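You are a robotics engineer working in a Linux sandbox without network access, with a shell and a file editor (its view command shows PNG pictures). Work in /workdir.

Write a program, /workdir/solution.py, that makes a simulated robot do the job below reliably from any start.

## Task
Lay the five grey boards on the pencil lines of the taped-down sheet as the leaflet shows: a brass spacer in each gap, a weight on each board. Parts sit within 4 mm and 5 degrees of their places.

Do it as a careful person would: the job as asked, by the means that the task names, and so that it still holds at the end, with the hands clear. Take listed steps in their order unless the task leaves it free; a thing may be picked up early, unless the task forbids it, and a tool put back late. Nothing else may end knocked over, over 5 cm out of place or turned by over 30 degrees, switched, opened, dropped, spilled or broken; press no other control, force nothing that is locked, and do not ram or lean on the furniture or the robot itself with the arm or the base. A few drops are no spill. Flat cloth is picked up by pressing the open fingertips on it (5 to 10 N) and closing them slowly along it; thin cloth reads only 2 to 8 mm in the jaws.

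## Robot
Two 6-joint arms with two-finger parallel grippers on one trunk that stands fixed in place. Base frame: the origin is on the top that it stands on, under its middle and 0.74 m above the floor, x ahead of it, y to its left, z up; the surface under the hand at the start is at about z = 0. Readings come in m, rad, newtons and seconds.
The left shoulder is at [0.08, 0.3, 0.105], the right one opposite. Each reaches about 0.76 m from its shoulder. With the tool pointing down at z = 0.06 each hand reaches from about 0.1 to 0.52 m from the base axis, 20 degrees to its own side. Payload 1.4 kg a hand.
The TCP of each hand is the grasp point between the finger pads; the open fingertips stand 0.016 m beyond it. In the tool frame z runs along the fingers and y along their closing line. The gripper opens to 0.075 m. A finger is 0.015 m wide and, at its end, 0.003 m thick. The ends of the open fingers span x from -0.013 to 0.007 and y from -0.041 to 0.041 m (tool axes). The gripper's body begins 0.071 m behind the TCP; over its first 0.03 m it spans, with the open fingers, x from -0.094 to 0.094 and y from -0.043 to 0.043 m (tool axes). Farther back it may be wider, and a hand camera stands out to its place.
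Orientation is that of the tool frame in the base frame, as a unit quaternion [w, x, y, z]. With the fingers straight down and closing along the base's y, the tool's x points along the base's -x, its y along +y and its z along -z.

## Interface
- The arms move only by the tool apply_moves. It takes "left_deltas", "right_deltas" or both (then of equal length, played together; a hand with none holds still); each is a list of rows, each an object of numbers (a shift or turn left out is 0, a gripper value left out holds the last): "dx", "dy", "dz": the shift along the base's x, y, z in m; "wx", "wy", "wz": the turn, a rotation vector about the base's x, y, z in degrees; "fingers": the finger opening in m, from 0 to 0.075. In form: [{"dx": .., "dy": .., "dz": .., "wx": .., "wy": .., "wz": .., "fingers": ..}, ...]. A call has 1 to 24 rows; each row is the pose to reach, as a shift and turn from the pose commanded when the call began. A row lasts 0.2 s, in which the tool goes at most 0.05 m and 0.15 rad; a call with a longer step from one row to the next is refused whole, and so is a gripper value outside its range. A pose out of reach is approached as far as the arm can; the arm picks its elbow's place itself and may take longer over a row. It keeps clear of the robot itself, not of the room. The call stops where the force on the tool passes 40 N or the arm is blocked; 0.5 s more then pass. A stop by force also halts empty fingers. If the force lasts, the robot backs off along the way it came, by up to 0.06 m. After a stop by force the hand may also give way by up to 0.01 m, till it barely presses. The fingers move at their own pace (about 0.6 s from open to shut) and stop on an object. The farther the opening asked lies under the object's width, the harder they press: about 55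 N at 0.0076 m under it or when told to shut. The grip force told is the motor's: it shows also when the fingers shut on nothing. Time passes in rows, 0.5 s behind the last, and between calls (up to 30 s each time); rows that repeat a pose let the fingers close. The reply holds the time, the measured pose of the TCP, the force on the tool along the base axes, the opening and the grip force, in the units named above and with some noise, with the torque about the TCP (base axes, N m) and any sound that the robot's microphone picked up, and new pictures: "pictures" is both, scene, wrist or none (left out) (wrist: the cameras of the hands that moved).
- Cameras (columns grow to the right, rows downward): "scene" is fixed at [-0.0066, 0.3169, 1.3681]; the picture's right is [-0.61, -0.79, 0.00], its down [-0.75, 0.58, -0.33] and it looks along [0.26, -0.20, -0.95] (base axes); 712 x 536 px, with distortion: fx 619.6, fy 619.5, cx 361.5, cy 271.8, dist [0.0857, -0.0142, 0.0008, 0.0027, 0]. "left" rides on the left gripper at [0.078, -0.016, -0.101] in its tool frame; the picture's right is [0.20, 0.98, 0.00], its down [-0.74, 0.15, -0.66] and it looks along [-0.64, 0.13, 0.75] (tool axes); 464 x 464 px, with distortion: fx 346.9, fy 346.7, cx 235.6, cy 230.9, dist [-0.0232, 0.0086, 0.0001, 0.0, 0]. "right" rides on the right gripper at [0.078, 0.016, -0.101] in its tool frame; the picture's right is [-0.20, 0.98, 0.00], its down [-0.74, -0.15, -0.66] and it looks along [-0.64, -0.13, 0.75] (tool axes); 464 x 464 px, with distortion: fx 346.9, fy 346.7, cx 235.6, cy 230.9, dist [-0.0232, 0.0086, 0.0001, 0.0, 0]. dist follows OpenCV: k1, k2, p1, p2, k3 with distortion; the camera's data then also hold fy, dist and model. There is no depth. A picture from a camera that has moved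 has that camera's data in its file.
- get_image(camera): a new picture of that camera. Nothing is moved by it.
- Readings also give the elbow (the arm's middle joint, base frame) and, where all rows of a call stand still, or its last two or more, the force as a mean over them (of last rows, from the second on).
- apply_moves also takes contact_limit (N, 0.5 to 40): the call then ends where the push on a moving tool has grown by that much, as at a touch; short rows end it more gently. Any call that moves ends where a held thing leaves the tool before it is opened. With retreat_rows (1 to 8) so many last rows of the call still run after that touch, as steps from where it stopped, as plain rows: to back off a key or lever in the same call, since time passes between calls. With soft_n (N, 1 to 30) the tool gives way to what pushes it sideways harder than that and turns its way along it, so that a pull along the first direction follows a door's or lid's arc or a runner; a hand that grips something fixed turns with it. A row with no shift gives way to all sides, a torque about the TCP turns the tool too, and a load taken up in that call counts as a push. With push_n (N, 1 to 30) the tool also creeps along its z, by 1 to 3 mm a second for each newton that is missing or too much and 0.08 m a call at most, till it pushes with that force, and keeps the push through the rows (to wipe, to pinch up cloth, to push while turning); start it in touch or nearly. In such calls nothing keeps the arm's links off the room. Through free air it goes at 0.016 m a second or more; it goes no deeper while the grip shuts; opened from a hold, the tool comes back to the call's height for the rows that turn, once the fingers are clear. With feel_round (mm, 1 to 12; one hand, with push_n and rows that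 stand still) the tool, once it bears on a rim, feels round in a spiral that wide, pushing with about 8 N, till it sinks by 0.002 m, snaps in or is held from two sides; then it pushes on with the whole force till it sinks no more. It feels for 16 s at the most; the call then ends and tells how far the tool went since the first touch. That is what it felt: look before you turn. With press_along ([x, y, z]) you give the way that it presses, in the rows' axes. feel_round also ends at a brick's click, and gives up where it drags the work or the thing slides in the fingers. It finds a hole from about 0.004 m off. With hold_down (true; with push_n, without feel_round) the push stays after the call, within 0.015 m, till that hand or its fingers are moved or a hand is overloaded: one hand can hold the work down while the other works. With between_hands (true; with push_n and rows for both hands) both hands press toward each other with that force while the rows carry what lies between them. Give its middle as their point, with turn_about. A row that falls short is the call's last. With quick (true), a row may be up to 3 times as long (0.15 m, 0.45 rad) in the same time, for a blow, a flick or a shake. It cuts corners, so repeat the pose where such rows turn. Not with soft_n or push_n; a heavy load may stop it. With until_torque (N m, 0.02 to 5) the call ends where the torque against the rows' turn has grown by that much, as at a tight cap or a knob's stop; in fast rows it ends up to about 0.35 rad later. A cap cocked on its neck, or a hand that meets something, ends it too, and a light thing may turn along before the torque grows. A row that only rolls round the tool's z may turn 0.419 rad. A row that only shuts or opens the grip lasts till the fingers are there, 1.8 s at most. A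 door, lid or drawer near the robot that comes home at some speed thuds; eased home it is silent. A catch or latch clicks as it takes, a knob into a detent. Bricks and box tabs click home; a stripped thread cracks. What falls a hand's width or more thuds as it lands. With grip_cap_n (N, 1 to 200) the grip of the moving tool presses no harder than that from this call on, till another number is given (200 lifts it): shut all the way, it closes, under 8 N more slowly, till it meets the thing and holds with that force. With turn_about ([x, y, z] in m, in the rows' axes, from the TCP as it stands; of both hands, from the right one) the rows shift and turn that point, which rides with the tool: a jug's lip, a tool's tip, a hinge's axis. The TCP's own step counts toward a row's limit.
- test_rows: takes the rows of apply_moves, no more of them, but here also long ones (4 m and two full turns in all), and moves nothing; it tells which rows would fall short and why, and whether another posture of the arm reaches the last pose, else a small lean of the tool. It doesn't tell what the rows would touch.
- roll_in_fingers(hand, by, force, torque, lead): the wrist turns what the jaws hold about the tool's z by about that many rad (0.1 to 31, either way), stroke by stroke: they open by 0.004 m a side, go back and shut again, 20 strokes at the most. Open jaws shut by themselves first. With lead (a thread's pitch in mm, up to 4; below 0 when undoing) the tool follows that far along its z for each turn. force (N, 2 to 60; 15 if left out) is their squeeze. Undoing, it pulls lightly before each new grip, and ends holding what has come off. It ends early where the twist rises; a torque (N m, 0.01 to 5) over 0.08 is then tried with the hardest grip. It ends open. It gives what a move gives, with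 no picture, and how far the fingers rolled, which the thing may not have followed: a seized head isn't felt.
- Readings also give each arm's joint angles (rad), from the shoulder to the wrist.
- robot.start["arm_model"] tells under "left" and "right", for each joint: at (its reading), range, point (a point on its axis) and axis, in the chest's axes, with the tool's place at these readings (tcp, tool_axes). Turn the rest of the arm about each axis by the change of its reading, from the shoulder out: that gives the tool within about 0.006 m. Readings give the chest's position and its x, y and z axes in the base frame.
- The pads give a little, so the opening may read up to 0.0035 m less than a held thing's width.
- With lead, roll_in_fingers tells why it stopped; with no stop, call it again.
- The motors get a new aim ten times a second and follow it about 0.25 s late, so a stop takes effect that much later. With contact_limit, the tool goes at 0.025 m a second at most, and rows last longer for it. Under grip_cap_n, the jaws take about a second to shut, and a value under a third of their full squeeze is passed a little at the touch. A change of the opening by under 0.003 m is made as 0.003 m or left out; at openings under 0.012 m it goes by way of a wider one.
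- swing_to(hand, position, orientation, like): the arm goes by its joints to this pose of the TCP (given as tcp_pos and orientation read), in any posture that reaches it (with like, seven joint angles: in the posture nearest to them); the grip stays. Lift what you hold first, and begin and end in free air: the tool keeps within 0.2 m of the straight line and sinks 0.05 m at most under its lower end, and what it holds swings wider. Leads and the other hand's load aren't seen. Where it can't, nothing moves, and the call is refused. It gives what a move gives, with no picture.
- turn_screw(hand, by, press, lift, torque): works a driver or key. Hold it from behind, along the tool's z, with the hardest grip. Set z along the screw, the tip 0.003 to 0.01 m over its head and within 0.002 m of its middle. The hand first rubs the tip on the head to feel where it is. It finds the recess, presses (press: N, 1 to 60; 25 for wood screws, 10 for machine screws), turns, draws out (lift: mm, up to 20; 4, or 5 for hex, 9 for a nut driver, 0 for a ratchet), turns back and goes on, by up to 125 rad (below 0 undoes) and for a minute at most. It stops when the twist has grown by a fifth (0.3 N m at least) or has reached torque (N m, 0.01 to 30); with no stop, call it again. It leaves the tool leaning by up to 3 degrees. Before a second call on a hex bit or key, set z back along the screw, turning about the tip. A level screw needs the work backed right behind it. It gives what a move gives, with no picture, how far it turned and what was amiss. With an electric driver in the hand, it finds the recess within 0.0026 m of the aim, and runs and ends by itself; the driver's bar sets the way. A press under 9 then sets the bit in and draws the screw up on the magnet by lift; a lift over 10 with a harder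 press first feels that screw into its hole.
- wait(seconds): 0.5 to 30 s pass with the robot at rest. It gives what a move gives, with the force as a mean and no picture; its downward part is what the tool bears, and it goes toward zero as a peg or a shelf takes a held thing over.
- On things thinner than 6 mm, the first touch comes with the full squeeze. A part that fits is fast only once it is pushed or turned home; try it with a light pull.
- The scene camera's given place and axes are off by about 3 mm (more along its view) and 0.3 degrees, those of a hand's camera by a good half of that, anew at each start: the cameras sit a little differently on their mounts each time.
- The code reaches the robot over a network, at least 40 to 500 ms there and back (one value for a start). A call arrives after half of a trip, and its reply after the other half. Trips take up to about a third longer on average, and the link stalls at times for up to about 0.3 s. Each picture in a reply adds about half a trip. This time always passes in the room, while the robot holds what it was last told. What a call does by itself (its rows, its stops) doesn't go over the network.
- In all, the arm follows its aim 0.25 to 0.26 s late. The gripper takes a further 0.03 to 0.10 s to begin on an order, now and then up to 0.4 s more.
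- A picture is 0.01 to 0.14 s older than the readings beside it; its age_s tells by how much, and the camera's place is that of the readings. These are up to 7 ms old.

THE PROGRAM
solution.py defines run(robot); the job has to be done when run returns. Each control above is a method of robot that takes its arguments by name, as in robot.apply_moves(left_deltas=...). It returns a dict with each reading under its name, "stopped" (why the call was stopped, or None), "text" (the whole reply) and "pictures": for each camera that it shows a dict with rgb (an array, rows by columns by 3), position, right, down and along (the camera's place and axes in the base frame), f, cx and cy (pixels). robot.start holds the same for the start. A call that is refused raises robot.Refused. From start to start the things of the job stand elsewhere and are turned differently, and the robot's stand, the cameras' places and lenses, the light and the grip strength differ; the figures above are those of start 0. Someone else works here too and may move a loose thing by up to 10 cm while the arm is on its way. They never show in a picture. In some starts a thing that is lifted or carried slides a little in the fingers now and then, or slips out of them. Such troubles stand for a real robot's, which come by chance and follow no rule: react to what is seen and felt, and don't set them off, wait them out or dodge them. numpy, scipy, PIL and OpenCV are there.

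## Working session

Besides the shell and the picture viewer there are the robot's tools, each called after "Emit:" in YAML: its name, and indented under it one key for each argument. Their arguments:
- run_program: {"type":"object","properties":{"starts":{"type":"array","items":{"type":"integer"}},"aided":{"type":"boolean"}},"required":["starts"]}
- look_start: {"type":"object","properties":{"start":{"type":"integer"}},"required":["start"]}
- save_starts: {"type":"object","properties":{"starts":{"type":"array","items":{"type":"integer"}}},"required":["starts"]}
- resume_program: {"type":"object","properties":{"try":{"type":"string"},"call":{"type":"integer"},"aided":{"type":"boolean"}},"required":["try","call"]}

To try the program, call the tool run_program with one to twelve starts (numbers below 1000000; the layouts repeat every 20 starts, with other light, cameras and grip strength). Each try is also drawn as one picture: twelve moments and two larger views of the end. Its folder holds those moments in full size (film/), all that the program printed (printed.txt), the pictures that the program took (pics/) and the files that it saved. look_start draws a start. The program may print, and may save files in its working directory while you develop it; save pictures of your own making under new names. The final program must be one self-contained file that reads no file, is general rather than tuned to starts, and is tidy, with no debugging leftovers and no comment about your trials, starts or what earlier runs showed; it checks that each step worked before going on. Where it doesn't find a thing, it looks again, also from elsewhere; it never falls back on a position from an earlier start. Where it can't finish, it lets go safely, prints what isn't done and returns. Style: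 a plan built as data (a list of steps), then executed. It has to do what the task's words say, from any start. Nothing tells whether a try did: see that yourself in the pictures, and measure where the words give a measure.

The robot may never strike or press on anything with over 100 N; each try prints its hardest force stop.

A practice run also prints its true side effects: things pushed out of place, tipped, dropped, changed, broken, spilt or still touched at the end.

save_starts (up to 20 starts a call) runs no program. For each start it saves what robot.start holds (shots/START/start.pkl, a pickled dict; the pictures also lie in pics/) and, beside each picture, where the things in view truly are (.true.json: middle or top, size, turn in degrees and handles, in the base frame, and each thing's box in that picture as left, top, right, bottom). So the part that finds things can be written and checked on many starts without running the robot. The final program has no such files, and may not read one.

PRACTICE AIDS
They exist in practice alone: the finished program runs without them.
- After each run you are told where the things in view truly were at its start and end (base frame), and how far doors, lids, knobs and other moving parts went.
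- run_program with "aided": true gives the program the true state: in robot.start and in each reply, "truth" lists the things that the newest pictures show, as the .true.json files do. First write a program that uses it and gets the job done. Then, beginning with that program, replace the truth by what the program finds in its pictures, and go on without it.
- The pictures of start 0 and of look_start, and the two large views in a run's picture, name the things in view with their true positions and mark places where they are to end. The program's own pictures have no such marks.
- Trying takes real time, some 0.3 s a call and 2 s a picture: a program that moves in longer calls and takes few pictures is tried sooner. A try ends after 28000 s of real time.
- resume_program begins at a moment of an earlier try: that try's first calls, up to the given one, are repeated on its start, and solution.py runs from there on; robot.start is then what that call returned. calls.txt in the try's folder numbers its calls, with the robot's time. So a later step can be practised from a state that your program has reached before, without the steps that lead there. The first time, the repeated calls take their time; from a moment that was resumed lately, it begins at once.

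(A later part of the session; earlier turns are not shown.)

```bash
cd /workdir && cat src/p5_things.py src/p6_look.py
```

```text
# ---------------------------------------------------------------- the things

@dataclass(eq=False)
class Kind:
    """A sort of thing: its shape, and the poses in which it may rest over a spot of the table."""
    name: str
    solids: list
    mass: float
    rests: list
    symmetries: np.ndarray

    @property
    def stuff(self):
        return self.solids[0].stuff

    @cached_property
    def core(self):
        """Points well inside the parts that are made of the thing's main stuff."""
        shares = grid(*[np.linspace(-0.4, 0.4, n) for n in (4, 3, 2)])
        return np.vstack([
            shares * solid.size * ([0.75, 0.75, 1] if solid.round else 1) + solid.corners.mean(0)
            for solid in self.solids if solid.stuff == self.stuff])


@dataclass(eq=False)
class Thing:
    kind: Kind
    pose: np.ndarray
    laid: bool = False

    @property
    def middle(self):
        return carried(self.pose, self.kind.core.mean(0))

    @property
    def flat(self):
        return self.kind.stuff == "card" and abs(self.pose[2, 2]) > 0.95

    def hulls(self, frame=np.eye(4)):
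        return [carried(frame @ self.pose, solid.corners) for solid in self.kind.solids]


def resting(solids, rotation, height=0.0):
    """The pose in which a turned shape stands over the origin."""
    corners = np.vstack([solid.corners for solid in solids]) @ rotation.T
    middle = solids[0].corners.mean(0) @ rotation.T
    return pose(rotation, [-middle[0], -middle[1], height - corners[:, 2].min()])


def board_kind(name, x, y, rests):
    solids = [Solid((x, y, BOARD), -BOARD / 2, stuff="card")]
    return Kind(name, solids, 0.02, [resting(solids, *rest) for rest in rests],
                pose(turn(np.pi * np.array([0 * X, X, Y, Z]))))


def weight_kind(name, diameter, mass):
    solids = [Solid((diameter, diameter, 0.026), 0, True, "iron"),
              Solid((0.011, 0.011, 0.01), 0.026, True, "iron"),
              Solid((0.018, 0.018, 0.008), 0.036, True, "brass")]
    return Kind(name, solids, mass, [resting(solids, about(X, tilt * DEG)) for tilt in (0, 90)],
                pose(about(Z, np.arange(0, 360, 10) * DEG)))


def spacer_kind():
    solids = [Solid((0.026, 0.012, 0.019), 0.004, stuff="brass"),
              Solid((0.07, 0.022, 0.002), 0.002, stuff="brass"),
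              Solid((0.07, 0.005, 0.002), 0, stuff="brass")]
    leans = [0 * X, 0.5 * X, 0.3 * Y, 105 * DEG * X]
    return Kind("spacer", solids, 0.08, [resting(solids, turn(lean)) for lean in leans],
                pose(about(Z, np.array([0, np.pi]))))


FLAT = np.eye(3)
FLOOR = board_kind("floor board", *FLOOR_SIZE, [(about(X, 90 * DEG), 0.006), (FLAT, 0)])
LONG_WALL = board_kind("long wall", FLOOR_SIZE[0], WALL_HEIGHT, [(FLAT, 0.02), (FLAT, 0)])
SHORT_WALL = board_kind("short wall", FLOOR_SIZE[1], WALL_HEIGHT, [(FLAT, 0.02), (FLAT, 0)])
LARGE_WEIGHT = weight_kind("large weight", 0.052, 0.43)
SMALL_WEIGHT = weight_kind("small weight", 0.03, 0.16)
SPACER = spacer_kind()
FAMILIES = [[LARGE_WEIGHT, SMALL_WEIGHT], [SPACER], [LONG_WALL, SHORT_WALL], [FLOOR]]


def outline(view, kind, frame, spacing=5.0):
    """Points on a thing's outline in a view: for each stuff the points and outward normals.

    A board is taken by the face that it shows to the camera.
    """
    rims = []
    for solid in kind.solids:
        corners = solid.corners
        if solid.stuff == "card":
            corners = corners[4:] if (view.place - frame[:3, 3]) @ frame[:3, 2] > 0 else corners[:4]
        corners = carried(frame, corners)
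        pixels = view.project(corners)
        order = cv2.convexHull(pixels.astype(np.float32), returnPoints=False).ravel()
        order = np.r_[order, order[0]]
        sides = np.diff(pixels[order], axis=0)
        rims.append((corners[order], pixels[order], unit(sides)[:, ::-1] * [1, -1],
                     np.r_[0, np.cumsum(length(sides))]))
    found = {}
    for solid, (corners, pixels, normals, run) in zip(kind.solids, rims):
        stations = np.linspace(0, run[-1], int(np.clip(run[-1] / spacing, 16, 90)), endpoint=False)
        stations += stations[1] / 2
        points = np.stack([np.interp(stations, run, column) for column in corners.T], -1)
        spots, shown = view.project(points), np.ones(len(points), bool)
        for other, (_, rim, outward, _) in zip(kind.solids, rims):
            if other is not solid and other.stuff in (solid.stuff, "brass"):
                shown &= ((spots[:, None] - rim[:-1]) * outward).sum(-1).max(1) > -0.01
        side = np.clip(np.searchsorted(run, stations) - 1, 0, len(normals) - 1)
        found.setdefault(solid.stuff, []).append(np.c_[points, normals[side]][shown])
    return {stuff: np.vstack(rows) for stuff, rows in found.items()}


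def seek_edges(view, stuff, pixels, normals, reach):
    """How far out along the normals a stuff ends, whether it does so, and where that can be seen."""
    offsets = np.arange(-reach - 4, reach + 4.1, 0.5 if reach < 5 else 1.0)
    scan = pixels[:, None] + offsets[:, None] * normals[:, None]
    span, rows = round(3 / (offsets[1] - offsets[0])), np.arange(len(pixels))
    free = ndimage.minimum_filter1d(view.on(view.free, scan), span + 1, axis=1)
    inside = np.cumsum(view.on(view.stuff[stuff], scan), axis=1) / span
    fall = np.zeros(inside.shape)
    fall[:, span:-span] = 2 * inside[:, span:-span] - inside[:, :-2 * span] - inside[:, 2 * span:]
    best = (fall * free - 0.4 * np.abs(offsets) / (reach + 4)).argmax(1)
    found, seen = (fall * free)[rows, best] > 0.45, free[:, len(offsets) // 2]
    if reach >= 5:
        return offsets[best] + 0.5, found, seen
    along = normals[:, None, ::-1] * [1, -1]
    colours = np.mean([sample(view.smooth, scan + k * along) for k in (-1.2, 0, 1.2)], axis=0)
    change = length(ndimage.gaussian_filter1d(colours, 1.2, axis=1, order=1, mode="nearest"))
    change *= np.abs(offsets - offsets[best, None]) < (5 if stuff == "card" else 3)
    if stuff == "card":
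        crest = (change >= ndimage.maximum_filter1d(change, 3, axis=1)) & (change > 0.013)
        best, found = crest.argmax(1), found & crest.any(1)
    else:
        best = change.argmax(1)
    best = np.clip(best, 1, len(offsets) - 2)
    before, top, after = (change[rows, best + k] for k in (-1, 0, 1))
    fine = np.clip(0.5 * (after - before) / (2 * top - before - after + 1e-9), -1, 1)
    return offsets[best] + 0.5 * fine, found, seen


def outline_misses(view, kind, frame, reach):
    """For a thing's outline in a view: slopes, misses in pixels, found and seen."""
    parts = []
    for stuff, rows in outline(view, kind, frame).items():
        points, normals = rows[:, :3], rows[:, 3:]
        parts.append((view.slopes(points, normals, frame[:3, 3]),
                      *seek_edges(view, stuff, view.project(points), normals, reach)))
    return [np.concatenate(column) for column in zip(*parts)]


def trusted(misses, found, reach):
    """Weights for misses that were sought so many pixels far; large ones count little."""
    scale = max(0.4 * reach, 0.8)
    return found / (1 + (misses / scale) ** 2) ** 2 / scale ** 2 / 2


def fit(thing, views, spread, reach=0.012):
    """Where a thing's outline fits views best, and the share of it that they bear out.

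    It is sought up to `reach` away, and each view may be shifted by about its doubt.
    """
    def misses_in(frame, radius, offsets):
        for view, offset in zip(views, np.reshape(offsets, (-1, 3))):
            pixels = max(view.pixels_for(radius, frame[:3, 3]), 2.0)
            yield pixels, *outline_misses(view, thing.kind, shift(offset) @ frame, round(pixels))

    def measure(frame, radius, *offsets):
        parts = []
        for own, (pixels, slopes, misses, found, _) in zip(np.eye(len(views)), misses_in(frame, radius, offsets)):
            parts.append((np.hstack([slopes, np.kron(own, slopes[:, 3:])]), misses,
                          trusted(misses, found, pixels)))
        return [np.concatenate(column) for column in zip(*parts)]

    radii = [reach * share for share in (1, 1, 0.7, 0.5, 0.3, 0.2, 0.1)] + [0, 0]
    doubts = np.repeat([view.doubt for view in views], 3)
    frame, offsets = refine(thing.pose, measure, np.r_[spread, doubts], radii)
    borne, in_sight = 0, 0.1
    for view, (_, _, misses, found, seen) in zip(views, misses_in(frame, 0, offsets)):
        scale = 0.9 + view.pixels_for(0.5 * MM, frame[:3, 3])
        borne += (found * seen * np.exp(-(misses / scale) ** 2 / 2)).mean()
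        in_sight += seen.mean()
    return frame, borne / in_sight


def rest_spread(kind):
    """How far a thing that was roughly found may be turned and shifted."""
    tilt = 0.3 if kind is SPACER else 0.03
    return np.array([tilt, tilt, 0.3, 0.02, 0.02, 0.004])


def unblocked(room, views, thing):
    """The views without what other things cover of this one."""
    def nearer(view, other):
        if other.flat or thing.flat:
            return not other.flat
        return length(other.middle - view.place) < length(thing.middle - view.place)

    return [view.past([other for other in room.things if other is not thing and nearer(view, other)])
            for view in views]


def best_views(room, views, thing, count=3):
    """The nearest views that show most of a thing."""
    core = carried(thing.pose, thing.kind.core)
    views = unblocked(room, [view for view in views if view.shows(core).mean() > 0.4], thing)
    worth = np.array([view.shows(core).mean() / length(view.place - thing.middle) for view in views])
    return [views[i] for i in np.argsort(-worth)[:count] if views[i].shows(core).mean() > 0.4]


def identify(room, family, spot, views):
    """The thing of a family that best explains the views near a spot, and how well it does."""
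    span = 0.012 if family[0].stuff != "card" else 0.036
    base = spot * [1, 1, 0] + room.ground(spot) * Z
    shifts = pose(place=base + grid(*[np.linspace(-span, span, 7)] * 2, [0]))
    yaws = pose(about(Z, np.arange(0, 360, 15) * DEG))
    tries = []
    for kind in family:
        for rank, rest in enumerate(kind.rests):
            turns = yaws[:1 if kind.solids[0].round else 12] if rest[2, 2] > 0.999 else yaws
            frames = shifts[:, None] @ turns @ rest
            cores = carried(frames, kind.core)
            shares = sum(view.shows(cores, view.stuff[kind.stuff]).mean(-1) for view in views)
            shares -= length(frames[..., :2, 3] - spot[:2])
            for column in np.argsort(-shares.max(0))[:2]:
                guess = Thing(kind, frames[shares[:, column].argmax(), column])
                frame, borne = fit(guess, views, rest_spread(kind))
                tries.append((borne - 0.03 * (rank > 0), Thing(kind, frame)))
    return max(tries, key=lambda entry: entry[0])


def detect(room, family, views, spots):
    """Add to the room the things of a family that views show on a grid of spots."""
    kind = family[0]
    points = spots + (room.ground(spots) + carried(kind.rests[0], kind.core.mean(0))[2])[..., None] * Z
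    votes, voters = np.zeros(points.shape[:2]), np.full(points.shape[:2], 3.0)
    for view in views:
        view = view.past([thing for thing in room.things if thing.kind in family or not thing.flat])
        pixels = view.project(points)
        say = view.on(view.free, pixels) / length(points - view.place) ** 2
        votes += say * view.on(view.stuff[kind.stuff], pixels)
        voters += say
    votes = ndimage.gaussian_filter(votes / voters, 3 if kind.stuff == "card" else 1.2)
    for _ in range(16):
        peak = np.unravel_index(votes.argmax(), votes.shape)
        if votes[peak] < 0.3:
            break
        spot = points[peak]
        votes[length(points - spot) < (0.045 if kind.stuff == "card" else 0.022)] = 0
        near = [view for view in views if view.shows(spot, view.stuff[kind.stuff])]
        near = best_views(room, near, Thing(kind, shift(spot * [1, 1, 0]) @ kind.rests[0]))
        if not near:
            continue
        borne, thing = identify(room, family, spot, near)
        if borne > 0.5 and not any(overlap(thing, other) for other in room.things):
            room.things.append(thing)
            for solid in thing.kind.solids:
                votes[solid.distance(carried(inverse(thing.pose), points)) < 0.012] = 0


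def overlap(thing, other):
    """Whether two things are too much in one place to be both there."""
    core = carried(inverse(other.pose) @ thing.pose, thing.kind.core)
    away = np.min([solid.distance(core) for solid in other.kind.solids], axis=0)
    return (away < (0.008 if thing.kind.stuff == other.kind.stuff else 0)).mean() > 0.3


def take_stock(room, views, spots):
    """Bring the room's loose things up to date with views of the region round some spots."""
    for thing in [thing for thing in room.things if not thing.laid]:
        near = best_views(room, views, thing)
        if near and length(spots - thing.middle * [1, 1, 0]).min() < 0.04:
            thing.pose, borne = fit(thing, near, rest_spread(thing.kind) / 2, 0.008)
            if borne < 0.45:
                room.things.remove(thing)
    xs, ys = (np.arange(column.min() - 0.04, column.max() + 0.04, 0.004) for column in spots.T[:2])
    for family in FAMILIES:
        detect(room, family, views, grid(xs, ys, [0]).reshape(len(xs), len(ys), 3))
    for thing in room.things:
        local = carried(inverse(thing.pose), room.unseen)
        room.clear_away(thing.kind.solids[0].distance(local) < 0.035)
    for view in views:
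        carve(room, view)


def carve(room, view):
    """Mark as free the space through which a view shows the table or something low on it."""
    parts = ndimage.binary_dilation(view.stuff["wood"] | view.stuff["brass"] | view.stuff["iron"], iterations=3)
    hulls = [carried(room.sheet, rectangle(MAT, MAT))]
    hulls += [hull for thing in room.things for hull in thing.hulls() if hull[:, 2].max() < 0.06]
    low = view.stuff["table"] | parts | view.shadow(hulls, 4)
    low = (cv2.medianBlur(low.astype(np.uint8), 3) > 0) & view.free
    cells = room.unseen
    inside = view.on(ndimage.distance_transform_edt(low), view.project(cells))
    room.clear_away(inside > view.pixels_for(0.005 + view.doubt, cells))


# ---------------------------------------------------------------- looking

GAZE_ANGLE = 21 * DEG
GAZE = about(Y, -GAZE_ANGLE) @ Z  # from the camera past the fingertips, in tool axes
SIGHTINGS = 10


def gazes(arm, targets, distances, bearings, slants, twists=(0,)):
    """Reachable postures that show points from these distances, bearings, slants and twists.

    The bearing is reckoned from the way out of the arm's foot, the slant from straight down.
    """
    index, distance, bearing, slant, twist = grid(range(len(targets)), distances, bearings, slants, twists).T
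    target = np.asarray(targets)[index.astype(int)]
    out = target - arm.foot[:3, 3]
    hand = (about(Z, np.arctan2(out[:, 1], out[:, 0]) + bearing * DEG)
            @ about(Y, GAZE_ANGLE - slant * DEG) @ DOWN @ about(GAZE, twist * DEG))
    place = target - distance[:, None] * (hand @ GAZE) - hand @ arm.mount()[:3, 3]
    joints, room = arm.solve(pose(hand, place))
    return joints[room > 0.08]


def calibrate(room, arm):
    """Learn an arm's errors from the pencil lines, seen from postures far apart."""
    joints = gazes(arm, [room.sheet[:3, 3]], (0.25, 0.3, 0.36, 0.42), range(-60, 61, 20),
                   range(25, 61, 8), range(-90, 91, 30))
    risks = room.risk(arm, joints, WIDEST, margin=0.08)
    joints = joints[risks < risks.min() + 2]
    novelty, whites = 3 - 0.1 * length(joints - joints.mean(0)), []
    chance = np.random.default_rng(0)
    for _ in range(2 * SIGHTINGS):
        goal = joints[novelty.argmax()]
        novelty = np.minimum(novelty, length((joints - goal) * [1.5, 1, 1, 1, 1, 0.6]))
        travel(room, arm, goal)
        view = hand_view(arm)
        draws = chance.multivariate_normal(arm.errors.ravel(), arm.doubt,
                                           6 if len(arm.sightings) > 3 else 40)
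        guesses = [view.camera @ inverse(arm.camera_at(arm.joints, 0, errors.reshape(-1, 6)))
                   @ room.sheet for errors in draws]
        seen = fit_lines(view, [room.sheet] + guesses)
        if seen is not None:
            arm.calibrate(room.sheet @ inverse(seen) @ view.camera)
            whites.append(paper_white(view, seen))
        if len(arm.sightings) == SIGHTINGS:
            arm.white, arm.sight = np.median(whites, axis=0), view.but(camera=np.eye(4))
            return
    raise Trouble(f"the {arm.name} hand could not make out the pencil lines")


def park(room, arm):
    if length(arm.joints - rest_posture(arm)) > 0.1:
        travel(room, arm, rest_posture(arm), WIDEST)


def survey(room, arm, spots, needs, distances, chance):
    """Views that show spots from several sides, as often as each needs; `needs` is used up."""
    targets = chance.choice(len(spots), 90, p=needs / needs.sum())
    targets = spots[targets] + chance.normal(0, 0.015, (90, 3)) * [1, 1, 0]
    joints = gazes(arm, targets, distances, (-45, -20, 5, 30) + chance.uniform(0, 15, 4), (18, 32, 46, 58))
    cameras = arm.tool_at(joints) @ arm.mount()
    rays = spots + 0.02 * Z - cameras[:, None, :3, 3]
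    sight = arm.sight.shows(rays @ cameras[:, :3, :3])
    rays, away = unit(rays), length(rays)
    worth = sight * np.minimum(distances[-1] / away, 1) ** 2 * np.clip(-1.5 * rays[..., 2], 0, 1)
    views = []
    while len(joints) and len(views) < 16:
        gains = np.minimum(worth, needs).sum(1)
        best = np.argsort(-gains)[:60]
        gains = gains[best] / (1 + room.risk(arm, joints[best], WIDEST, margin=0.04) / 3)
        if gains.max() < 2:
            break
        chosen = best[gains.argmax()]
        travel(room, arm, joints[chosen], WIDEST)
        views.append(hand_view(arm))
        carve(room, views[-1])
        needs -= np.minimum(worth[chosen], needs)
        worth *= np.minimum(length(rays - rays[chosen]) / 0.35, 1) ** (worth[chosen] > 0)
    return views


def look_round(room, arms, spots, needs, distances, chance):
    """Survey spots, each with the nearer arm, and take stock of what is there."""
    away = np.array([length(spots - arm.foot[:3, 3]) + 0.08 * arm.side for arm in arms])
    views = []
    for index, arm in enumerate(arms):
        own = needs * (away.argmin(0) == index)
        if own.sum() > 0.15 * min(needs.sum(), 50):
            park(room, arms[1 - index])
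            views += survey(room, arm, spots, own, distances, chance)
    take_stock(room, views, spots[needs > 0])


def table_top(view):
    """The pixels within the table's outline."""
    labels = ndimage.label(ndimage.binary_opening(view.stuff["table"], iterations=3))[0]
    sizes = np.bincount(labels.ravel())
    points = np.argwhere((sizes[labels] > 0.05 * sizes[1:].max()) & (labels > 0))[:, ::-1]
    top = cv2.fillConvexPoly(np.zeros(labels.shape, np.uint8), cv2.convexHull(points.astype(np.int32)), 1)
    return cv2.erode(top, np.ones((9, 9))) > 0


def search(room, arms, kinds, thorough, chance):
    """Look for things of some kinds wherever the scene camera shows that they might be."""
    for arm in arms:
        park(room, arm)
    scene = scene_view(arms[0].robot, room.sheet)
    carve(room, scene)
    scene = scene.past(room.things)
    spots = grid(np.arange(-0.06, 0.73, 0.03), np.arange(-0.6, 0.7, 0.03), [0])
    away = np.min([length(spots - arm.foot[:3, 3]) for arm in arms], axis=0)
    spots = spots[(away > 0.08) & (away < 0.72) & ~scene.shows(spots, ~table_top(scene))]
    patches = spots[:, None] + grid(*[np.linspace(-0.018, 0.018, 7)] * 2, [0.02])
    likely = scene.shows(patches, np.any([scene.stuff[kind.stuff] for kind in kinds], 0)).mean(1) > 0.08
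    hidden = scene.shows(patches, ~scene.stuff["table"]).mean(1) > 0.3
    needs = np.where(likely, 1.8, hidden * (0.8 if thorough else 0.0))
    if needs.any():
        look_round(room, arms, spots, needs, (0.26, 0.33), chance)


def sight(room, arm):
    """A view from the hand, and the pose that takes true places to those the arm reckons with.

    Over the sheet, the pencil lines and the laid boards tell where the camera truly is.
    """
    view = hand_view(arm)
    if not room.ground(arm.tool[:3, 3]) and not view.shows(room.sheet[:3, 3]):
        return view.but(doubt=0.7 * MM), np.eye(4)
    bare = view.past(room.things)
    boards = [(thing, *unblocked(room, [view], thing)) for thing in room.things if thing.laid and thing.flat]

    def measure(sheet, radius):
        pixels = max(view.pixels_for(radius, arm.tool[:3, 3]), 2.0)
        parts = [line_misses(bare, sheet, round(pixels))]
        for board, own in boards:
            frame = sheet @ inverse(room.sheet) @ board.pose
            slopes, misses, found, _ = outline_misses(own, board.kind, frame, round(pixels))
            slopes[:, :3] += np.cross(frame[:3, 3] - sheet[:3, 3], slopes[:, 3:])
            parts.append((slopes, misses, found))
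        slopes, misses, found = (np.concatenate(column) for column in zip(*parts))
        return slopes, misses, trusted(misses, found, pixels)

    radii = np.array([3.5, 3, 2, 1.5, 0, 0, 0]) * MM
    drift = refine(room.sheet, measure, [0.3 * DEG] * 3 + [1.5 * MM] * 3, radii)[0] @ inverse(room.sheet)
    return view.but(camera=inverse(drift) @ view.camera, doubt=0.25 * MM), drift


def vantages(room, arm, thing, tool):
    """Two postures that show a thing well from different sides; the second is near a tool pose."""
    back, tilt, swing = grid((0.03, 0.055, 0.08, 0.11), np.arange(-24, 37, 12) * DEG,
                             np.arange(-24, 25, 12) * DEG).T
    out = unit((thing.middle - arm.foot[:3, 3]) * [1, 1, 0])
    rotations = turn(np.outer(tilt, np.cross(out, Z)) + np.outer(swing, out))
    tools = turned(tool @ shift(np.outer(-back, Z)), tool[:3, 3], rotations)
    joints, slack = arm.solve(tools)
    cameras = tools @ arm.mount()
    rays = unit(thing.middle - cameras[:, :3, 3])
    shown = arm.sight.shows(carried(inverse(cameras), balls_on(thing.hulls())[:, :3])).mean(1)
    facing = np.abs(rays @ thing.pose[:3, 2]) if thing.kind.stuff == "card" else 1
    costs = (room.risk(arm, joints, WIDEST) + TOUCH * (slack < 0.04) + 15 * (1 - shown)
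             + 40 * np.maximum(0.45 - facing, 0) + 50 * back + 6 * np.hypot(tilt, swing))
    near = costs.argmin()
    far = (costs - 40 * back + 40 * np.maximum(0.3 - length(rays - rays[near]), 0)).argmin()
    return joints[[far, near]]


def locate(room, arm, thing, tool, reach=0.015):
    """Measure a thing closely from near a tool pose; gives the drift of the last look."""
    views, thing.laid = [], False
    for joints in vantages(room, arm, thing, tool):
        travel(room, arm, joints, WIDEST)
        view, drift = sight(room, arm)
        views.append(view)
    views[-1].doubt = 0.1 * MM
    frame, borne = fit(thing, unblocked(room, views, thing), rest_spread(thing.kind), reach)
    if borne < 0.5:
        raise Trouble(f"the {thing.kind.name} is not where it was thought to be")
    thing.pose = frame
    return drift
```

```bash
cd /workdir && cat src/p7_plan.py src/p8_handle.py src/p9_job.py
```

```text
# ---------------------------------------------------------------- choosing how to move a thing

APPROACH, LIFT, RELAY_COST = 0.028, 0.022, 12


@dataclass(eq=False)
class Grip:
    """A tool pose in a thing's frame, the width between the pads and the opening to come with."""
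    tool: np.ndarray
    width: float
    opening: float
    cost: float


def from_above(point, lowest, yaw, pitch):
    """A tool pose aimed at a point, with the fingertips reaching down to a given height."""
    rotation = about(Z, yaw * DEG) @ about(Y, -pitch * DEG) @ DOWN
    tips = grid(FINGER[0, 3:], [0], FINGER[0, :1]) @ rotation[2]
    return pose(rotation, point + rotation[:, 2] * (lowest - point[2] - tips.min()) / rotation[2, 2])


def side_grips(kind, point, width, lowest):
    """Grips for a thing that lies on its side."""
    rest = kind.rests[-1]
    return [Grip(inverse(rest) @ from_above(carried(rest, point), lowest, yaw, pitch), width,
                 min(width + 0.022, WIDEST), 6 + (pitch / 25) ** 2)
            for yaw in (-90, 90) for pitch in range(-45, 46, 15)]


def weight_grips(kind):
    by_knob = [Grip(from_above(0.04 * Z, 0.03, 0, pitch), 0.018, 0.04, (pitch / 25) ** 2)
               for pitch in (-45, -30, -15, 0, 10, 20, 30, 38, 45, 50, 55, 60)]
    return by_knob + side_grips(kind, 0.016 * Z, kind.solids[0].size[0], 0.006)


def spacer_grips():
    ways = [(0, 0.012, 0.04, 0), (0, 0.012, 0.028, 3), (90, 0.026, 0.048, 1)]
    lowest = {pitch: np.interp(pitch, [35, 52], [0.008, 0.013])
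              for pitch in (-40, -28, -18, -9, 0, 9, 18, 28, 36, 43, 48, 52)}
    square = [Grip(from_above(0.018 * Z, low, yaw, pitch), width, opening, cost + (pitch / 25) ** 2)
              for yaw, width, opening, cost in ways for pitch, low in lowest.items()]
    askew = [Grip(from_above(0.018 * Z, lowest[pitch], yaw, pitch), 0.02, 0.048,
                  20 + 20 * abs(np.sin(2 * yaw * DEG)))
             for yaw in (-75, -60, -45, -30, -15, 15, 30, 45, 60, 75) for pitch in (43, 48, 52)]
    return square + askew + side_grips(SPACER, 0.0175 * Z, 0.026, 0.002)


def edge_grips():
    return [Grip(from_above(along * X, -0.005, 0, pitch), WALL_HEIGHT, 0.066,
                 (pitch / 15) ** 2 + (along / 0.015) ** 2)
            for along in (-0.03, -0.015, 0, 0.015, 0.03) for pitch in range(-30, 41, 10)]


def face_grips():
    return [Grip(pose(about(Z, lean * DEG) @ about(X, (90 + askew) * DEG), [along, FLOOR_SIZE[1] / 2 - 0.003, 0]),
                 BOARD, 0.04, (lean / 25) ** 2 + (along / 0.02) ** 2 + abs(askew))
            for along in np.linspace(-0.048, 0.048, 5) for lean in range(-50, 51, 10) for askew in (-4, 0, 4)]


def pressing_grips(yaws):
    """Both fingertips set on a board's face."""
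    return [Grip(from_above(along * X, BOARD / 2, yaw, pitch), 0.064, 0.064,
                 (pitch / 15) ** 2 + (along / 0.015) ** 2)
            for yaw in yaws for along in (-0.015, 0, 0.015) for pitch in range(-30, 41, 10)]


def fitting(kind, grips):
    """The grips in which the open hand is clear of the thing itself."""
    def away(grip):
        points = carried(grip.tool, hand_balls(grip.opening)[:, :3])
        return min(solid.distance(points).min() for solid in kind.solids)

    return [grip for grip in grips if away(grip) > 0.001]


GRIPS = {kind: fitting(kind, grips) for kind, grips in [
    (LARGE_WEIGHT, weight_grips(LARGE_WEIGHT)), (SMALL_WEIGHT, weight_grips(SMALL_WEIGHT)),
    (SPACER, spacer_grips()), (LONG_WALL, edge_grips()), (SHORT_WALL, edge_grips()), (FLOOR, face_grips())]}
PRESSES = {FLOOR: pressing_grips(range(0, 360, 15)), LONG_WALL: pressing_grips((-105, -90, -75, 75, 90, 105)),
           SHORT_WALL: pressing_grips((-105, -90, -75, 75, 90, 105))}


def access(room, arm, tools, openings, thing):
    """What it costs an arm to come in to tool poses and to rise from them."""
    tools = shift(0, 0, 0.006 * (thing.kind.stuff == "card")) @ tools
    inner, outer, upper = (arm.solve(frames) for frames in
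                           (tools, tools @ shift(0, 0, -APPROACH), shift(0, 0, LIFT) @ tools))
    slack = np.min([inner[1], outer[1], upper[1]], axis=0)
    costs, openings = np.full(slack.shape, np.inf), np.broadcast_to(openings, slack.shape)
    for opening in np.unique(openings[slack > 0.015]):
        chosen = (slack > 0.015) & (openings == opening)
        risks = [room.risk(arm, joints[chosen], opening, ignore=thing) for joints, _ in (inner, outer)]
        costs[chosen] = np.maximum(*risks) + 0.3 / slack[chosen]
    return np.where(costs < TOUCH, costs, np.inf)


def grip_costs(room, arm, thing, frames, grips, letting_go=False):
    """For each pose of a thing and each grip, the least cost and the tool pose that has it."""
    tools = (np.asarray(frames)[:, None] @ thing.kind.symmetries)[:, :, None] @ [g.tool for g in grips]
    if letting_go:
        costs = access(room, arm, tools, [release_opening(thing.kind, g.width) for g in grips], thing)
    else:
        costs = access(room, arm, tools, [g.opening for g in grips], thing)
        costs += [g.cost for g in grips]
    best = costs.argmin(1)[:, None]
    return costs.min(1), np.take_along_axis(tools, best[..., None, None], 1)[:, 0]


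def release_opening(kind, width):
    return min(width + (0.005 if kind.stuff == "card" else 0.01), WIDEST)


def set_downs(kind, goal, exact=True):
    """Poses in which a thing may be let go so that it comes to lie at a goal, with their costs.

    The floor board is set on one edge; what is only parked may rock upright by itself.
    """
    if kind is FLOOR:
        rims = [goal[:3, :3] @ (way * [*FLOOR_SIZE, 0]) / 2 for way in (X, Y, -X, -Y)]
        tilts = [(rim, angle) for rim in rims for angle in (24, 30)]
    elif kind is SPACER and not exact and goal[2, 2] > 0.9:
        tilts = [(goal[:3, 1] * sign * 0.006, angle) for sign, angle in ((1, 0), (1, 25), (-1, 25))]
    else:
        return goal[None], np.zeros(1)
    frames = [turned(goal, goal[:3, 3] + rim, about(unit(np.cross(Z, rim)), angle * DEG)) for rim, angle in tilts]
    return np.array(frames), np.array([angle / 4 for _, angle in tilts])


def drop_costs(room, arm, thing, goal, grips, exact=True):
    frames, extra = set_downs(thing.kind, goal, exact)
    return (grip_costs(room, arm, thing, frames, grips, True)[0] + extra[:, None]).min(0)


def relay_spots(room, thing, lying):
    """Free places on the corners of the sheet, where a thing can be parked and taken anew."""
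    yaws = range(0, 360, 45) if lying else range(0, 180, 30 if thing.kind is SPACER else 180)
    spots = pose(place=grid([-0.108, 0.108], [-0.105, 0.105], [0]))[:, None] @ pose(about(Z, np.array(yaws) * DEG))
    others = [other.middle for other in room.things if other is not thing and not other.laid]
    return [spot @ thing.kind.rests[-lying] for spot in room.sheet @ spots.reshape(-1, 4, 4)
            if all(length(middle - spot[:3, 3]) > 0.075 for middle in others)]


@dataclass
class Move:
    """Which arm takes which thing how, and where it puts it; `final` unless it is only parked."""
    cost: float
    arm: Arm
    thing: Thing
    grip: Grip
    tool: np.ndarray
    goal: np.ndarray
    final: bool


def best_move(room, arms, things, goal, whim):
    """The easiest way to bring one of some like things to a goal, or nearer to it.

    `whim(count)` gives small chance costs, so that what went wrong is not tried again and again.
    """
    model, moves = things[0], []
    grips = GRIPS[model.kind]
    picks = {(arm, thing): grip_costs(room, arm, thing, [thing.pose], grips) for arm in arms for thing in things}
    to_go = {arm: np.full(len(grips), np.inf) for arm in arms}

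    def offer(target, further):
        for arm in arms:
            drops = drop_costs(room, arm, model, target, grips, target is goal) + further
            to_go[arm] = np.minimum(to_go[arm], drops)
            for thing in things:
                costs, tools = picks[arm, thing]
                total = costs[0] + drops + whim(len(grips))
                best = total.argmin()
                moves.append(Move(total[best], arm, thing, grips[best], tools[0, best], target, target is goal))

    offer(goal, 0)
    ideal = min(costs.min() for costs, _ in picks.values()) + min(costs.min() for costs in to_go.values())
    for lying, bearable in ((0, ideal + RELAY_COST), (1, 80)):
        if model.kind.stuff != "card" and min(move.cost for move in moves) > bearable and ideal < np.inf:
            spots = relay_spots(room, model, lying)
            onward = [(grip_costs(room, arm, model, spots, grips)[0] + to_go[arm]).min(1) for arm in arms]
            onward = np.min(onward, axis=0) + RELAY_COST
            for index in np.argsort(onward)[:np.isfinite(onward).sum()]:
                offer(spots[index], onward[index])
    move = min(moves, key=lambda move: move.cost)
    if move.cost == np.inf:
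        raise Trouble(f"no way was found to move a {model.kind.name}")
    return move


# ---------------------------------------------------------------- handling things

SQUEEZE = {LARGE_WEIGHT: 40, SMALL_WEIGHT: 30, SPACER: 30, FLOOR: 20, LONG_WALL: 10, SHORT_WALL: 10}
PRESS = 4.5 * MM  # the arm gives by about a millimetre for each newton


def fingertips(tool, width):
    """The corners of the two fingertips."""
    return carried(tool, grid(FINGER[0, 3:], [-width / 2 - FINGER[0, 2], width / 2 + FINGER[0, 2]], FINGER[0, :1]))


def above_ground(room, tool, width, least):
    """The tool pose, raised as far as needed to keep the fingertips so high over the ground."""
    tips = fingertips(tool, width)
    return shift(0, 0, max((room.ground(tips) + least - tips[:, 2]).max(), 0)) @ tool


def come_in(room, arm, tool, opening, aim):
    """Bring the open fingers in along a tool pose, and end with an aim at or below it."""
    travel(room, arm, arm.postures(tool @ shift(0, 0, -APPROACH)), opening)
    arm.settle(tool @ shift(0, 0, -0.014), 2.5 * MM)
    arm.ease(line(arm.tool, aim, 0.003), shake=1.3, rest=4)
    if length(difference(tool, arm.tool)[3:]) > 0.007:
        raise Trouble(f"the {arm.name} fingers met something")


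def pick(room, move):
    arm, thing, grip = move.arm, move.thing, move.grip
    grasp = inverse(thing.pose) @ move.tool
    drift = locate(room, arm, thing, move.tool)
    tool = drift @ thing.pose @ grasp
    come_in(room, arm, above_ground(room, tool, grip.opening, 0), grip.opening,
            above_ground(room, tool, grip.opening, -2 * MM))
    held = inverse(arm.tool) @ drift @ thing.pose
    arm.grip(0, grip_cap_n=SQUEEZE[thing.kind])
    if not 0.5 * grip.width - 0.004 < arm.width < 1.4 * grip.width + 0.004:
        raise Trouble(f"the fingers did not get hold of the {thing.kind.name}")
    arm.holding, arm.held = thing, shift(0, (inverse(grasp) - held)[1, 3], 0) @ held
    arm.ease(line(arm.tool, shift(0, 0, LIFT) @ arm.tool, 0.004), shake=1.0, rest=0)


def check_hold(room, arm, view, drift, chance):
    """Measure how the thing sits in the fingers; it may have slid."""
    thing, view = arm.holding, view.but(camera=drift @ view.camera, doubt=0.05 * MM)
    spread = np.array([2 * DEG] * 3 + [2 * MM] * 3)
    frame, borne = fit(thing, [view], spread, 0.005)
    for _ in range(20 * (borne < 0.6)):
        slid = nudged(arm.tool, chance.normal(0, [0.2] * 3 + [0.004] * 3)) @ arm.held
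        other, better = fit(Thing(thing.kind, slid), [view], 5 * spread, 0.01)
        if better > borne + 0.05:
            frame, borne = other, better
    if borne < 0.35:
        raise Trouble(f"the {thing.kind.name} does not show in the fingers")
    arm.held, thing.pose = inverse(arm.tool) @ frame, frame


def release_pose(room, arm, goal, exact):
    """The best tool pose in which to let go of the held thing."""
    thing = arm.holding
    frames, extra = set_downs(thing.kind, goal, exact)
    tools = frames[:, None] @ thing.kind.symmetries @ inverse(arm.held)
    costs = access(room, arm, tools, release_opening(thing.kind, arm.width), thing) + extra[:, None]
    costs += 2 * length(difference(tools, arm.tool)[..., :3]) / (1 + 20 * length(goal[:3, 3] - thing.middle))
    if costs.min() == np.inf:
        raise Trouble(f"the {thing.kind.name} cannot be set down as it is held")
    return tools[np.unravel_index(costs.argmin(), costs.shape)]


def put(room, arm, goal, exact, chance):
    """Set the held thing down and withdraw; gives the tool pose in which it was let go."""
    thing, drift = arm.holding, np.eye(4)
    travel(room, arm, raised(arm, arm.postures(release_pose(room, arm, goal, exact)), 0.035))
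    if thing.kind is not FLOOR:
        view, drift = sight(room, arm)
        check_hold(room, arm, view, drift, chance)
    tool = release_pose(room, arm, goal, exact)
    if length(difference(tool, arm.tool)[:3]) > 15 * DEG:
        travel(room, arm, raised(arm, arm.postures(tool), 0.035))
    arm.settle(shift(0, 0, 0.009) @ drift @ above_ground(room, tool, arm.width, 0))
    if thing.kind is not FLOOR:
        view, drift = sight(room, arm)
        check_hold(room, arm, view, drift, chance)
        tool = release_pose(room, arm, goal, exact)
    tool = drift @ above_ground(room, shift(0, 0, -1.5 * MM) @ tool, arm.width, 0.5 * MM)
    over = shift(0, 0, arm.tool[2, 3] - tool[2, 3]) @ tool
    arm.ease([over, over, *line(over, tool, 0.0015)], shake=1.3, rest=5)
    let_go(room, arm)
    thing.pose = goal if exact else inverse(drift) @ thing.pose
    return tool


def let_go(room, arm):
    thing, arm.holding = arm.holding, None
    arm.relax()
    if thing.kind is FLOOR and abs(arm.tool[2, 1]) > 0.5:
        slip_out(room, arm)
    else:
        arm.grip(release_opening(thing.kind, arm.width + 0.001))
        arm.glide(arm.tool @ shift(0, 0, -APPROACH), 0.006)


def slip_out(room, arm):
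    """Lower the floor board's near edge on the lower finger, and draw that out from under it."""
    tool = arm.tool
    arm.glide(above_ground(room, tool, WIDEST, 2 * MM), fingers=WIDEST)
    arm.grip(WIDEST)
    tips = fingertips(tool, WIDEST)
    tip, ahead = tips[tips[:, 2].argmin()], unit(tool[:3, 2] * [1, 1, 0])
    pitched = turned(tool, tip, about(np.cross(Z, ahead), np.array([20, 14, 8, 0]) * DEG))
    pitched = pitched[np.argmax(arm.solve(shift(0, 0, 0.02) @ pitched)[1] > 0.03)]
    pitched = above_ground(room, shift(0, 0, -0.02) @ pitched, WIDEST, 2 * MM)
    arm.glide(pitched)
    arm.glide(shift(-0.03 * ahead) @ pitched, 0.008)
    arm.glide(shift(-0.035 * ahead + 0.025 * Z) @ pitched)


def nearest_like(thing, goal):
    """Of the poses that look the same as the thing's, the one nearest to a goal."""
    frames = thing.pose @ thing.kind.symmetries
    return frames[length(difference(frames, goal)[:, :3]).argmin()]


def best_press(room, arms, thing, goal, whim):
    """The arm and the grip with which a flat board is best slid to a goal."""
    grips = PRESSES[thing.kind]
    tools = np.array([thing.pose, goal])[:, None] @ [grip.tool for grip in grips]
    costs = np.array([access(room, arm, tools, grips[0].opening, thing).sum(0) for arm in arms])
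    costs += [grip.cost for grip in grips] + whim(len(grips))
    if costs.min() == np.inf:
        raise Trouble(f"the {thing.kind.name} cannot be slid")
    arm, grip = np.unravel_index(costs.argmin(), costs.shape)
    return arms[arm], grips[grip]


def slide(room, arm, thing, grip, goal):
    """Slide a board to a goal under both fingertips; gives the tool pose at the end."""
    drift = locate(room, arm, thing, thing.pose @ grip.tool)
    tool = drift @ thing.pose @ grip.tool
    come_in(room, arm, tool, grip.opening, shift(0, 0, -PRESS) @ tool)
    way = difference(drift @ goal, drift @ thing.pose) * [0, 0, 1, 1, 1, 0]
    move = nudged(drift @ thing.pose, way) @ inverse(drift @ thing.pose)
    target, last, aim = move @ arm.tool, shift(0, 0, -PRESS) @ tool, shift(0, 0, -PRESS) @ move @ tool
    for _ in range(6):
        arm.ease(line(last, aim, 0.003), shake=1.3, rest=5)
        rest = difference(target, arm.tool) * [0, 0, 1, 1, 1, 0]
        if length(rest[3:]) + 0.05 * abs(rest[2]) < 0.8 * MM:
            break
        last, aim = aim, nudged(aim, 0.9 * rest)
    arm.relax()
    arm.glide(arm.tool @ shift(0, 0, -APPROACH), 0.006)
    thing.pose = goal
    return target


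# ---------------------------------------------------------------- the job

@dataclass(frozen=True)
class Step:
    """One part to be laid: in the middle, or on the side of the sheet that `side` points to."""
    kind: Kind
    side: tuple = (0, 0)

    def __str__(self):
        return f"{self.kind.name} ({SIDES[self.side]})"


FAR, NEAR, LEFT, RIGHT = (1, 0), (-1, 0), (0, 1), (0, -1)
SIDES = {(0, 0): "middle", FAR: "far side", NEAR: "near side", LEFT: "left side", RIGHT: "right side"}

PLAN = [
    Step(FLOOR),
    Step(LARGE_WEIGHT),
    Step(LONG_WALL, RIGHT), Step(LONG_WALL, LEFT),
    Step(SHORT_WALL, FAR), Step(SHORT_WALL, NEAR),
    Step(SPACER, FAR), Step(SPACER, LEFT), Step(SPACER, RIGHT), Step(SPACER, NEAR),
    Step(SMALL_WEIGHT, FAR), Step(SMALL_WEIGHT, LEFT), Step(SMALL_WEIGHT, RIGHT), Step(SMALL_WEIGHT, NEAR),
]

TRIES = 10
EASE = 1.6 * MM  # the gaps are left this much wider than drawn, so that the spacers drop in


class Job:
    def __init__(self, robot):
        self.robot, self.chance = robot, np.random.default_rng(0)
        self.arms = [Arm(robot, name) for name in ("left", "right")]
        self.room, self.arm, self.parts = None, None, {}

    def prepare(self):
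        """Find the sheet, calibrate both arms on it and survey the table."""
        for arm in self.arms:
            arm.follow([raised(arm, arm.joints, 0.03), raised(arm, arm.joints, 0.11), rest_posture(arm)])
        sheet = find_sheet(scene_view(self.robot))
        if sheet is None:
            raise Trouble("the sheet was not found")
        self.room = Room(sheet, self.arms)
        for arm in self.arms:
            calibrate(self.room, self.take(arm))
        search(self.room, self.arms, GRIPS, True, self.chance)

    def take(self, arm):
        """Make this the working arm; the other one gets out of its way."""
        for other in self.arms:
            if other is not arm:
                park(self.room, other)
        self.arm = arm
        return arm

    # Where the parts belong.

    def place(self, step):
        """A step's place on the sheet; its y axis points away from the middle."""
        half = np.abs(step.side) @ FLOOR_SIZE / 2
        out, height = {FLOOR: (0, BOARD / 2), LARGE_WEIGHT: (0, BOARD), SPACER: (half + GAP / 2, BOARD - 0.002),
                       SMALL_WEIGHT: (half + GAP + 0.028, BOARD)}.get(step.kind, (half + GAP + WALL_HEIGHT / 2, BOARD / 2))
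        return self.room.sheet @ pose(about(Z, np.arctan2(-step.side[0], step.side[1]))) @ shift(0, out, height)

    def gap(self, side):
        """Where the floor's edge and the wall's edge pass the two ends of a spacer's place."""
        place, edges = self.place(Step(SPACER, side)), []
        for step in (PLAN[0], Step(LONG_WALL if side[1] else SHORT_WALL, side)):
            drawn = self.place(step)
            moved = nearest_like(self.parts[step], drawn) @ inverse(drawn) if step in self.parts else np.eye(4)
            ends = grid([-0.035, 0.035], [GAP / 2 * (1 if edges else -1)], [0])
            edges.append(carried(inverse(place) @ moved @ place, ends)[:, 1])
        return np.array(edges)

    def goal(self, step):
        """A step's place, suited to where the boards before it have come to lie."""
        place = self.place(step)
        if step.kind in (LONG_WALL, SHORT_WALL):
            return place @ shift(0, np.clip(self.gap(step.side)[0].mean() + GAP / 2 + EASE, 0, 2.2 * MM), 0)
        if step.kind is SPACER:
            left, right = self.gap(step.side).mean(0)
            return place @ pose(about(Z, (right - left) / 0.07), [0, (left + right) / 2, 0])
        return place

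    def fault(self, step):
        """How far a part is from lying well; under 1 it is good, and over 2 it will not do."""
        thing, goal = self.parts[step], self.goal(step)
        off = difference(inverse(goal) @ nearest_like(thing, goal), np.eye(4))
        tilt, yaw, (along, out, up) = length(off[:2]) / DEG, abs(off[2]) / DEG, np.abs(off[3:]) / MM
        if step.kind is FLOOR:
            return max(np.hypot(along, out) / 1.3, yaw / 0.9)
        if step.kind is SPACER:
            return max(along / 2.2, out / 1.8, yaw / 3, tilt / 4, up / 1.2)
        if step.kind.stuff == "card":
            return max(along / 2, (out + 0.6 * yaw) / 1.4, tilt / 2)
        return max(np.hypot(along, out) / 2.2, tilt / 5)

    # Doing a step.

    def lay(self, step):
        """Work at a step until its part lies well; tells whether it does."""
        for attempt in range(TRIES):
            if step in self.parts and self.fault(step) < 1 + 0.12 * attempt:
                self.parts[step].laid = True
                return True
            try:
                self.advance(step, lambda count: self.chance.uniform(0, 3 * attempt, count))
            except Trouble as trouble:
                print(f"{step}: {trouble}")
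                self.recover(step)
        return False

    def advance(self, step, whim):
        """Bring a part to its place or nearer to it, and measure where it then lies."""
        room, goal, thing = self.room, self.goal(step), self.parts.get(step)
        if thing and thing.flat and room.ground(thing.middle):
            thing.pose = nearest_like(thing, goal)
            arm, grip = best_press(room, self.arms, thing, goal, whim)
            self.focus = thing
            tool = slide(room, self.take(arm), thing, grip, goal)
        else:
            move = best_move(room, self.arms, [thing] if thing else self.loose(step.kind), goal, whim)
            thing, arm = move.thing, self.take(move.arm)
            self.focus = thing
            self.parts.pop(step, None)
            pick(room, move)
            tool = put(room, arm, move.goal, move.final, self.chance)
            if not move.final:
                return
        self.parts[step] = thing
        locate(room, arm, thing, tool, 0.03 if thing.kind is FLOOR else 0.008)

    def loose(self, kind):
        """The things of a kind that are not yet used; they are sought if none is known."""
        for thorough in (False, True, None):
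            things = [thing for thing in self.room.things
                      if thing.kind is kind and thing not in self.parts.values()]
            if things:
                return things
            if thorough is not None:
                search(self.room, self.arms, [kind], thorough, self.chance)
        raise Trouble(f"no {kind.name} was found")

    def recover(self, step):
        """After trouble: get the hand free, and look what has become of the thing in hand."""
        room, arm, thing = self.room, self.arm, self.focus
        if arm.holding:
            arm.grip(0)
            if arm.width > 0.006:
                put(room, arm, relay_spots(room, thing, 0)[0] if thing.kind.stuff != "card" else self.goal(step), False, self.chance)
            arm.holding = None
        arm.grip(min(arm.width + 0.01, WIDEST))
        arm.follow([raised(arm, arm.joints, 0.04)])
        spots = thing.middle * [1, 1, 0] + grid(*[np.linspace(-0.12, 0.12, 9)] * 2, [0])
        needs = 1.8 * (length(spots - thing.middle * [1, 1, 0]) < 0.125)
        look_round(room, self.arms, spots, needs, (0.22, 0.28), self.chance)
        self.parts = {step: thing for step, thing in self.parts.items() if thing in room.things}


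def run(robot):
    job = Job(robot)
    job.prepare()
    for step in PLAN:
        if not job.lay(step):
            print(f"Not done: {step} and all after it.")
            break
    for arm in job.arms:
        park(job.room, arm)
```

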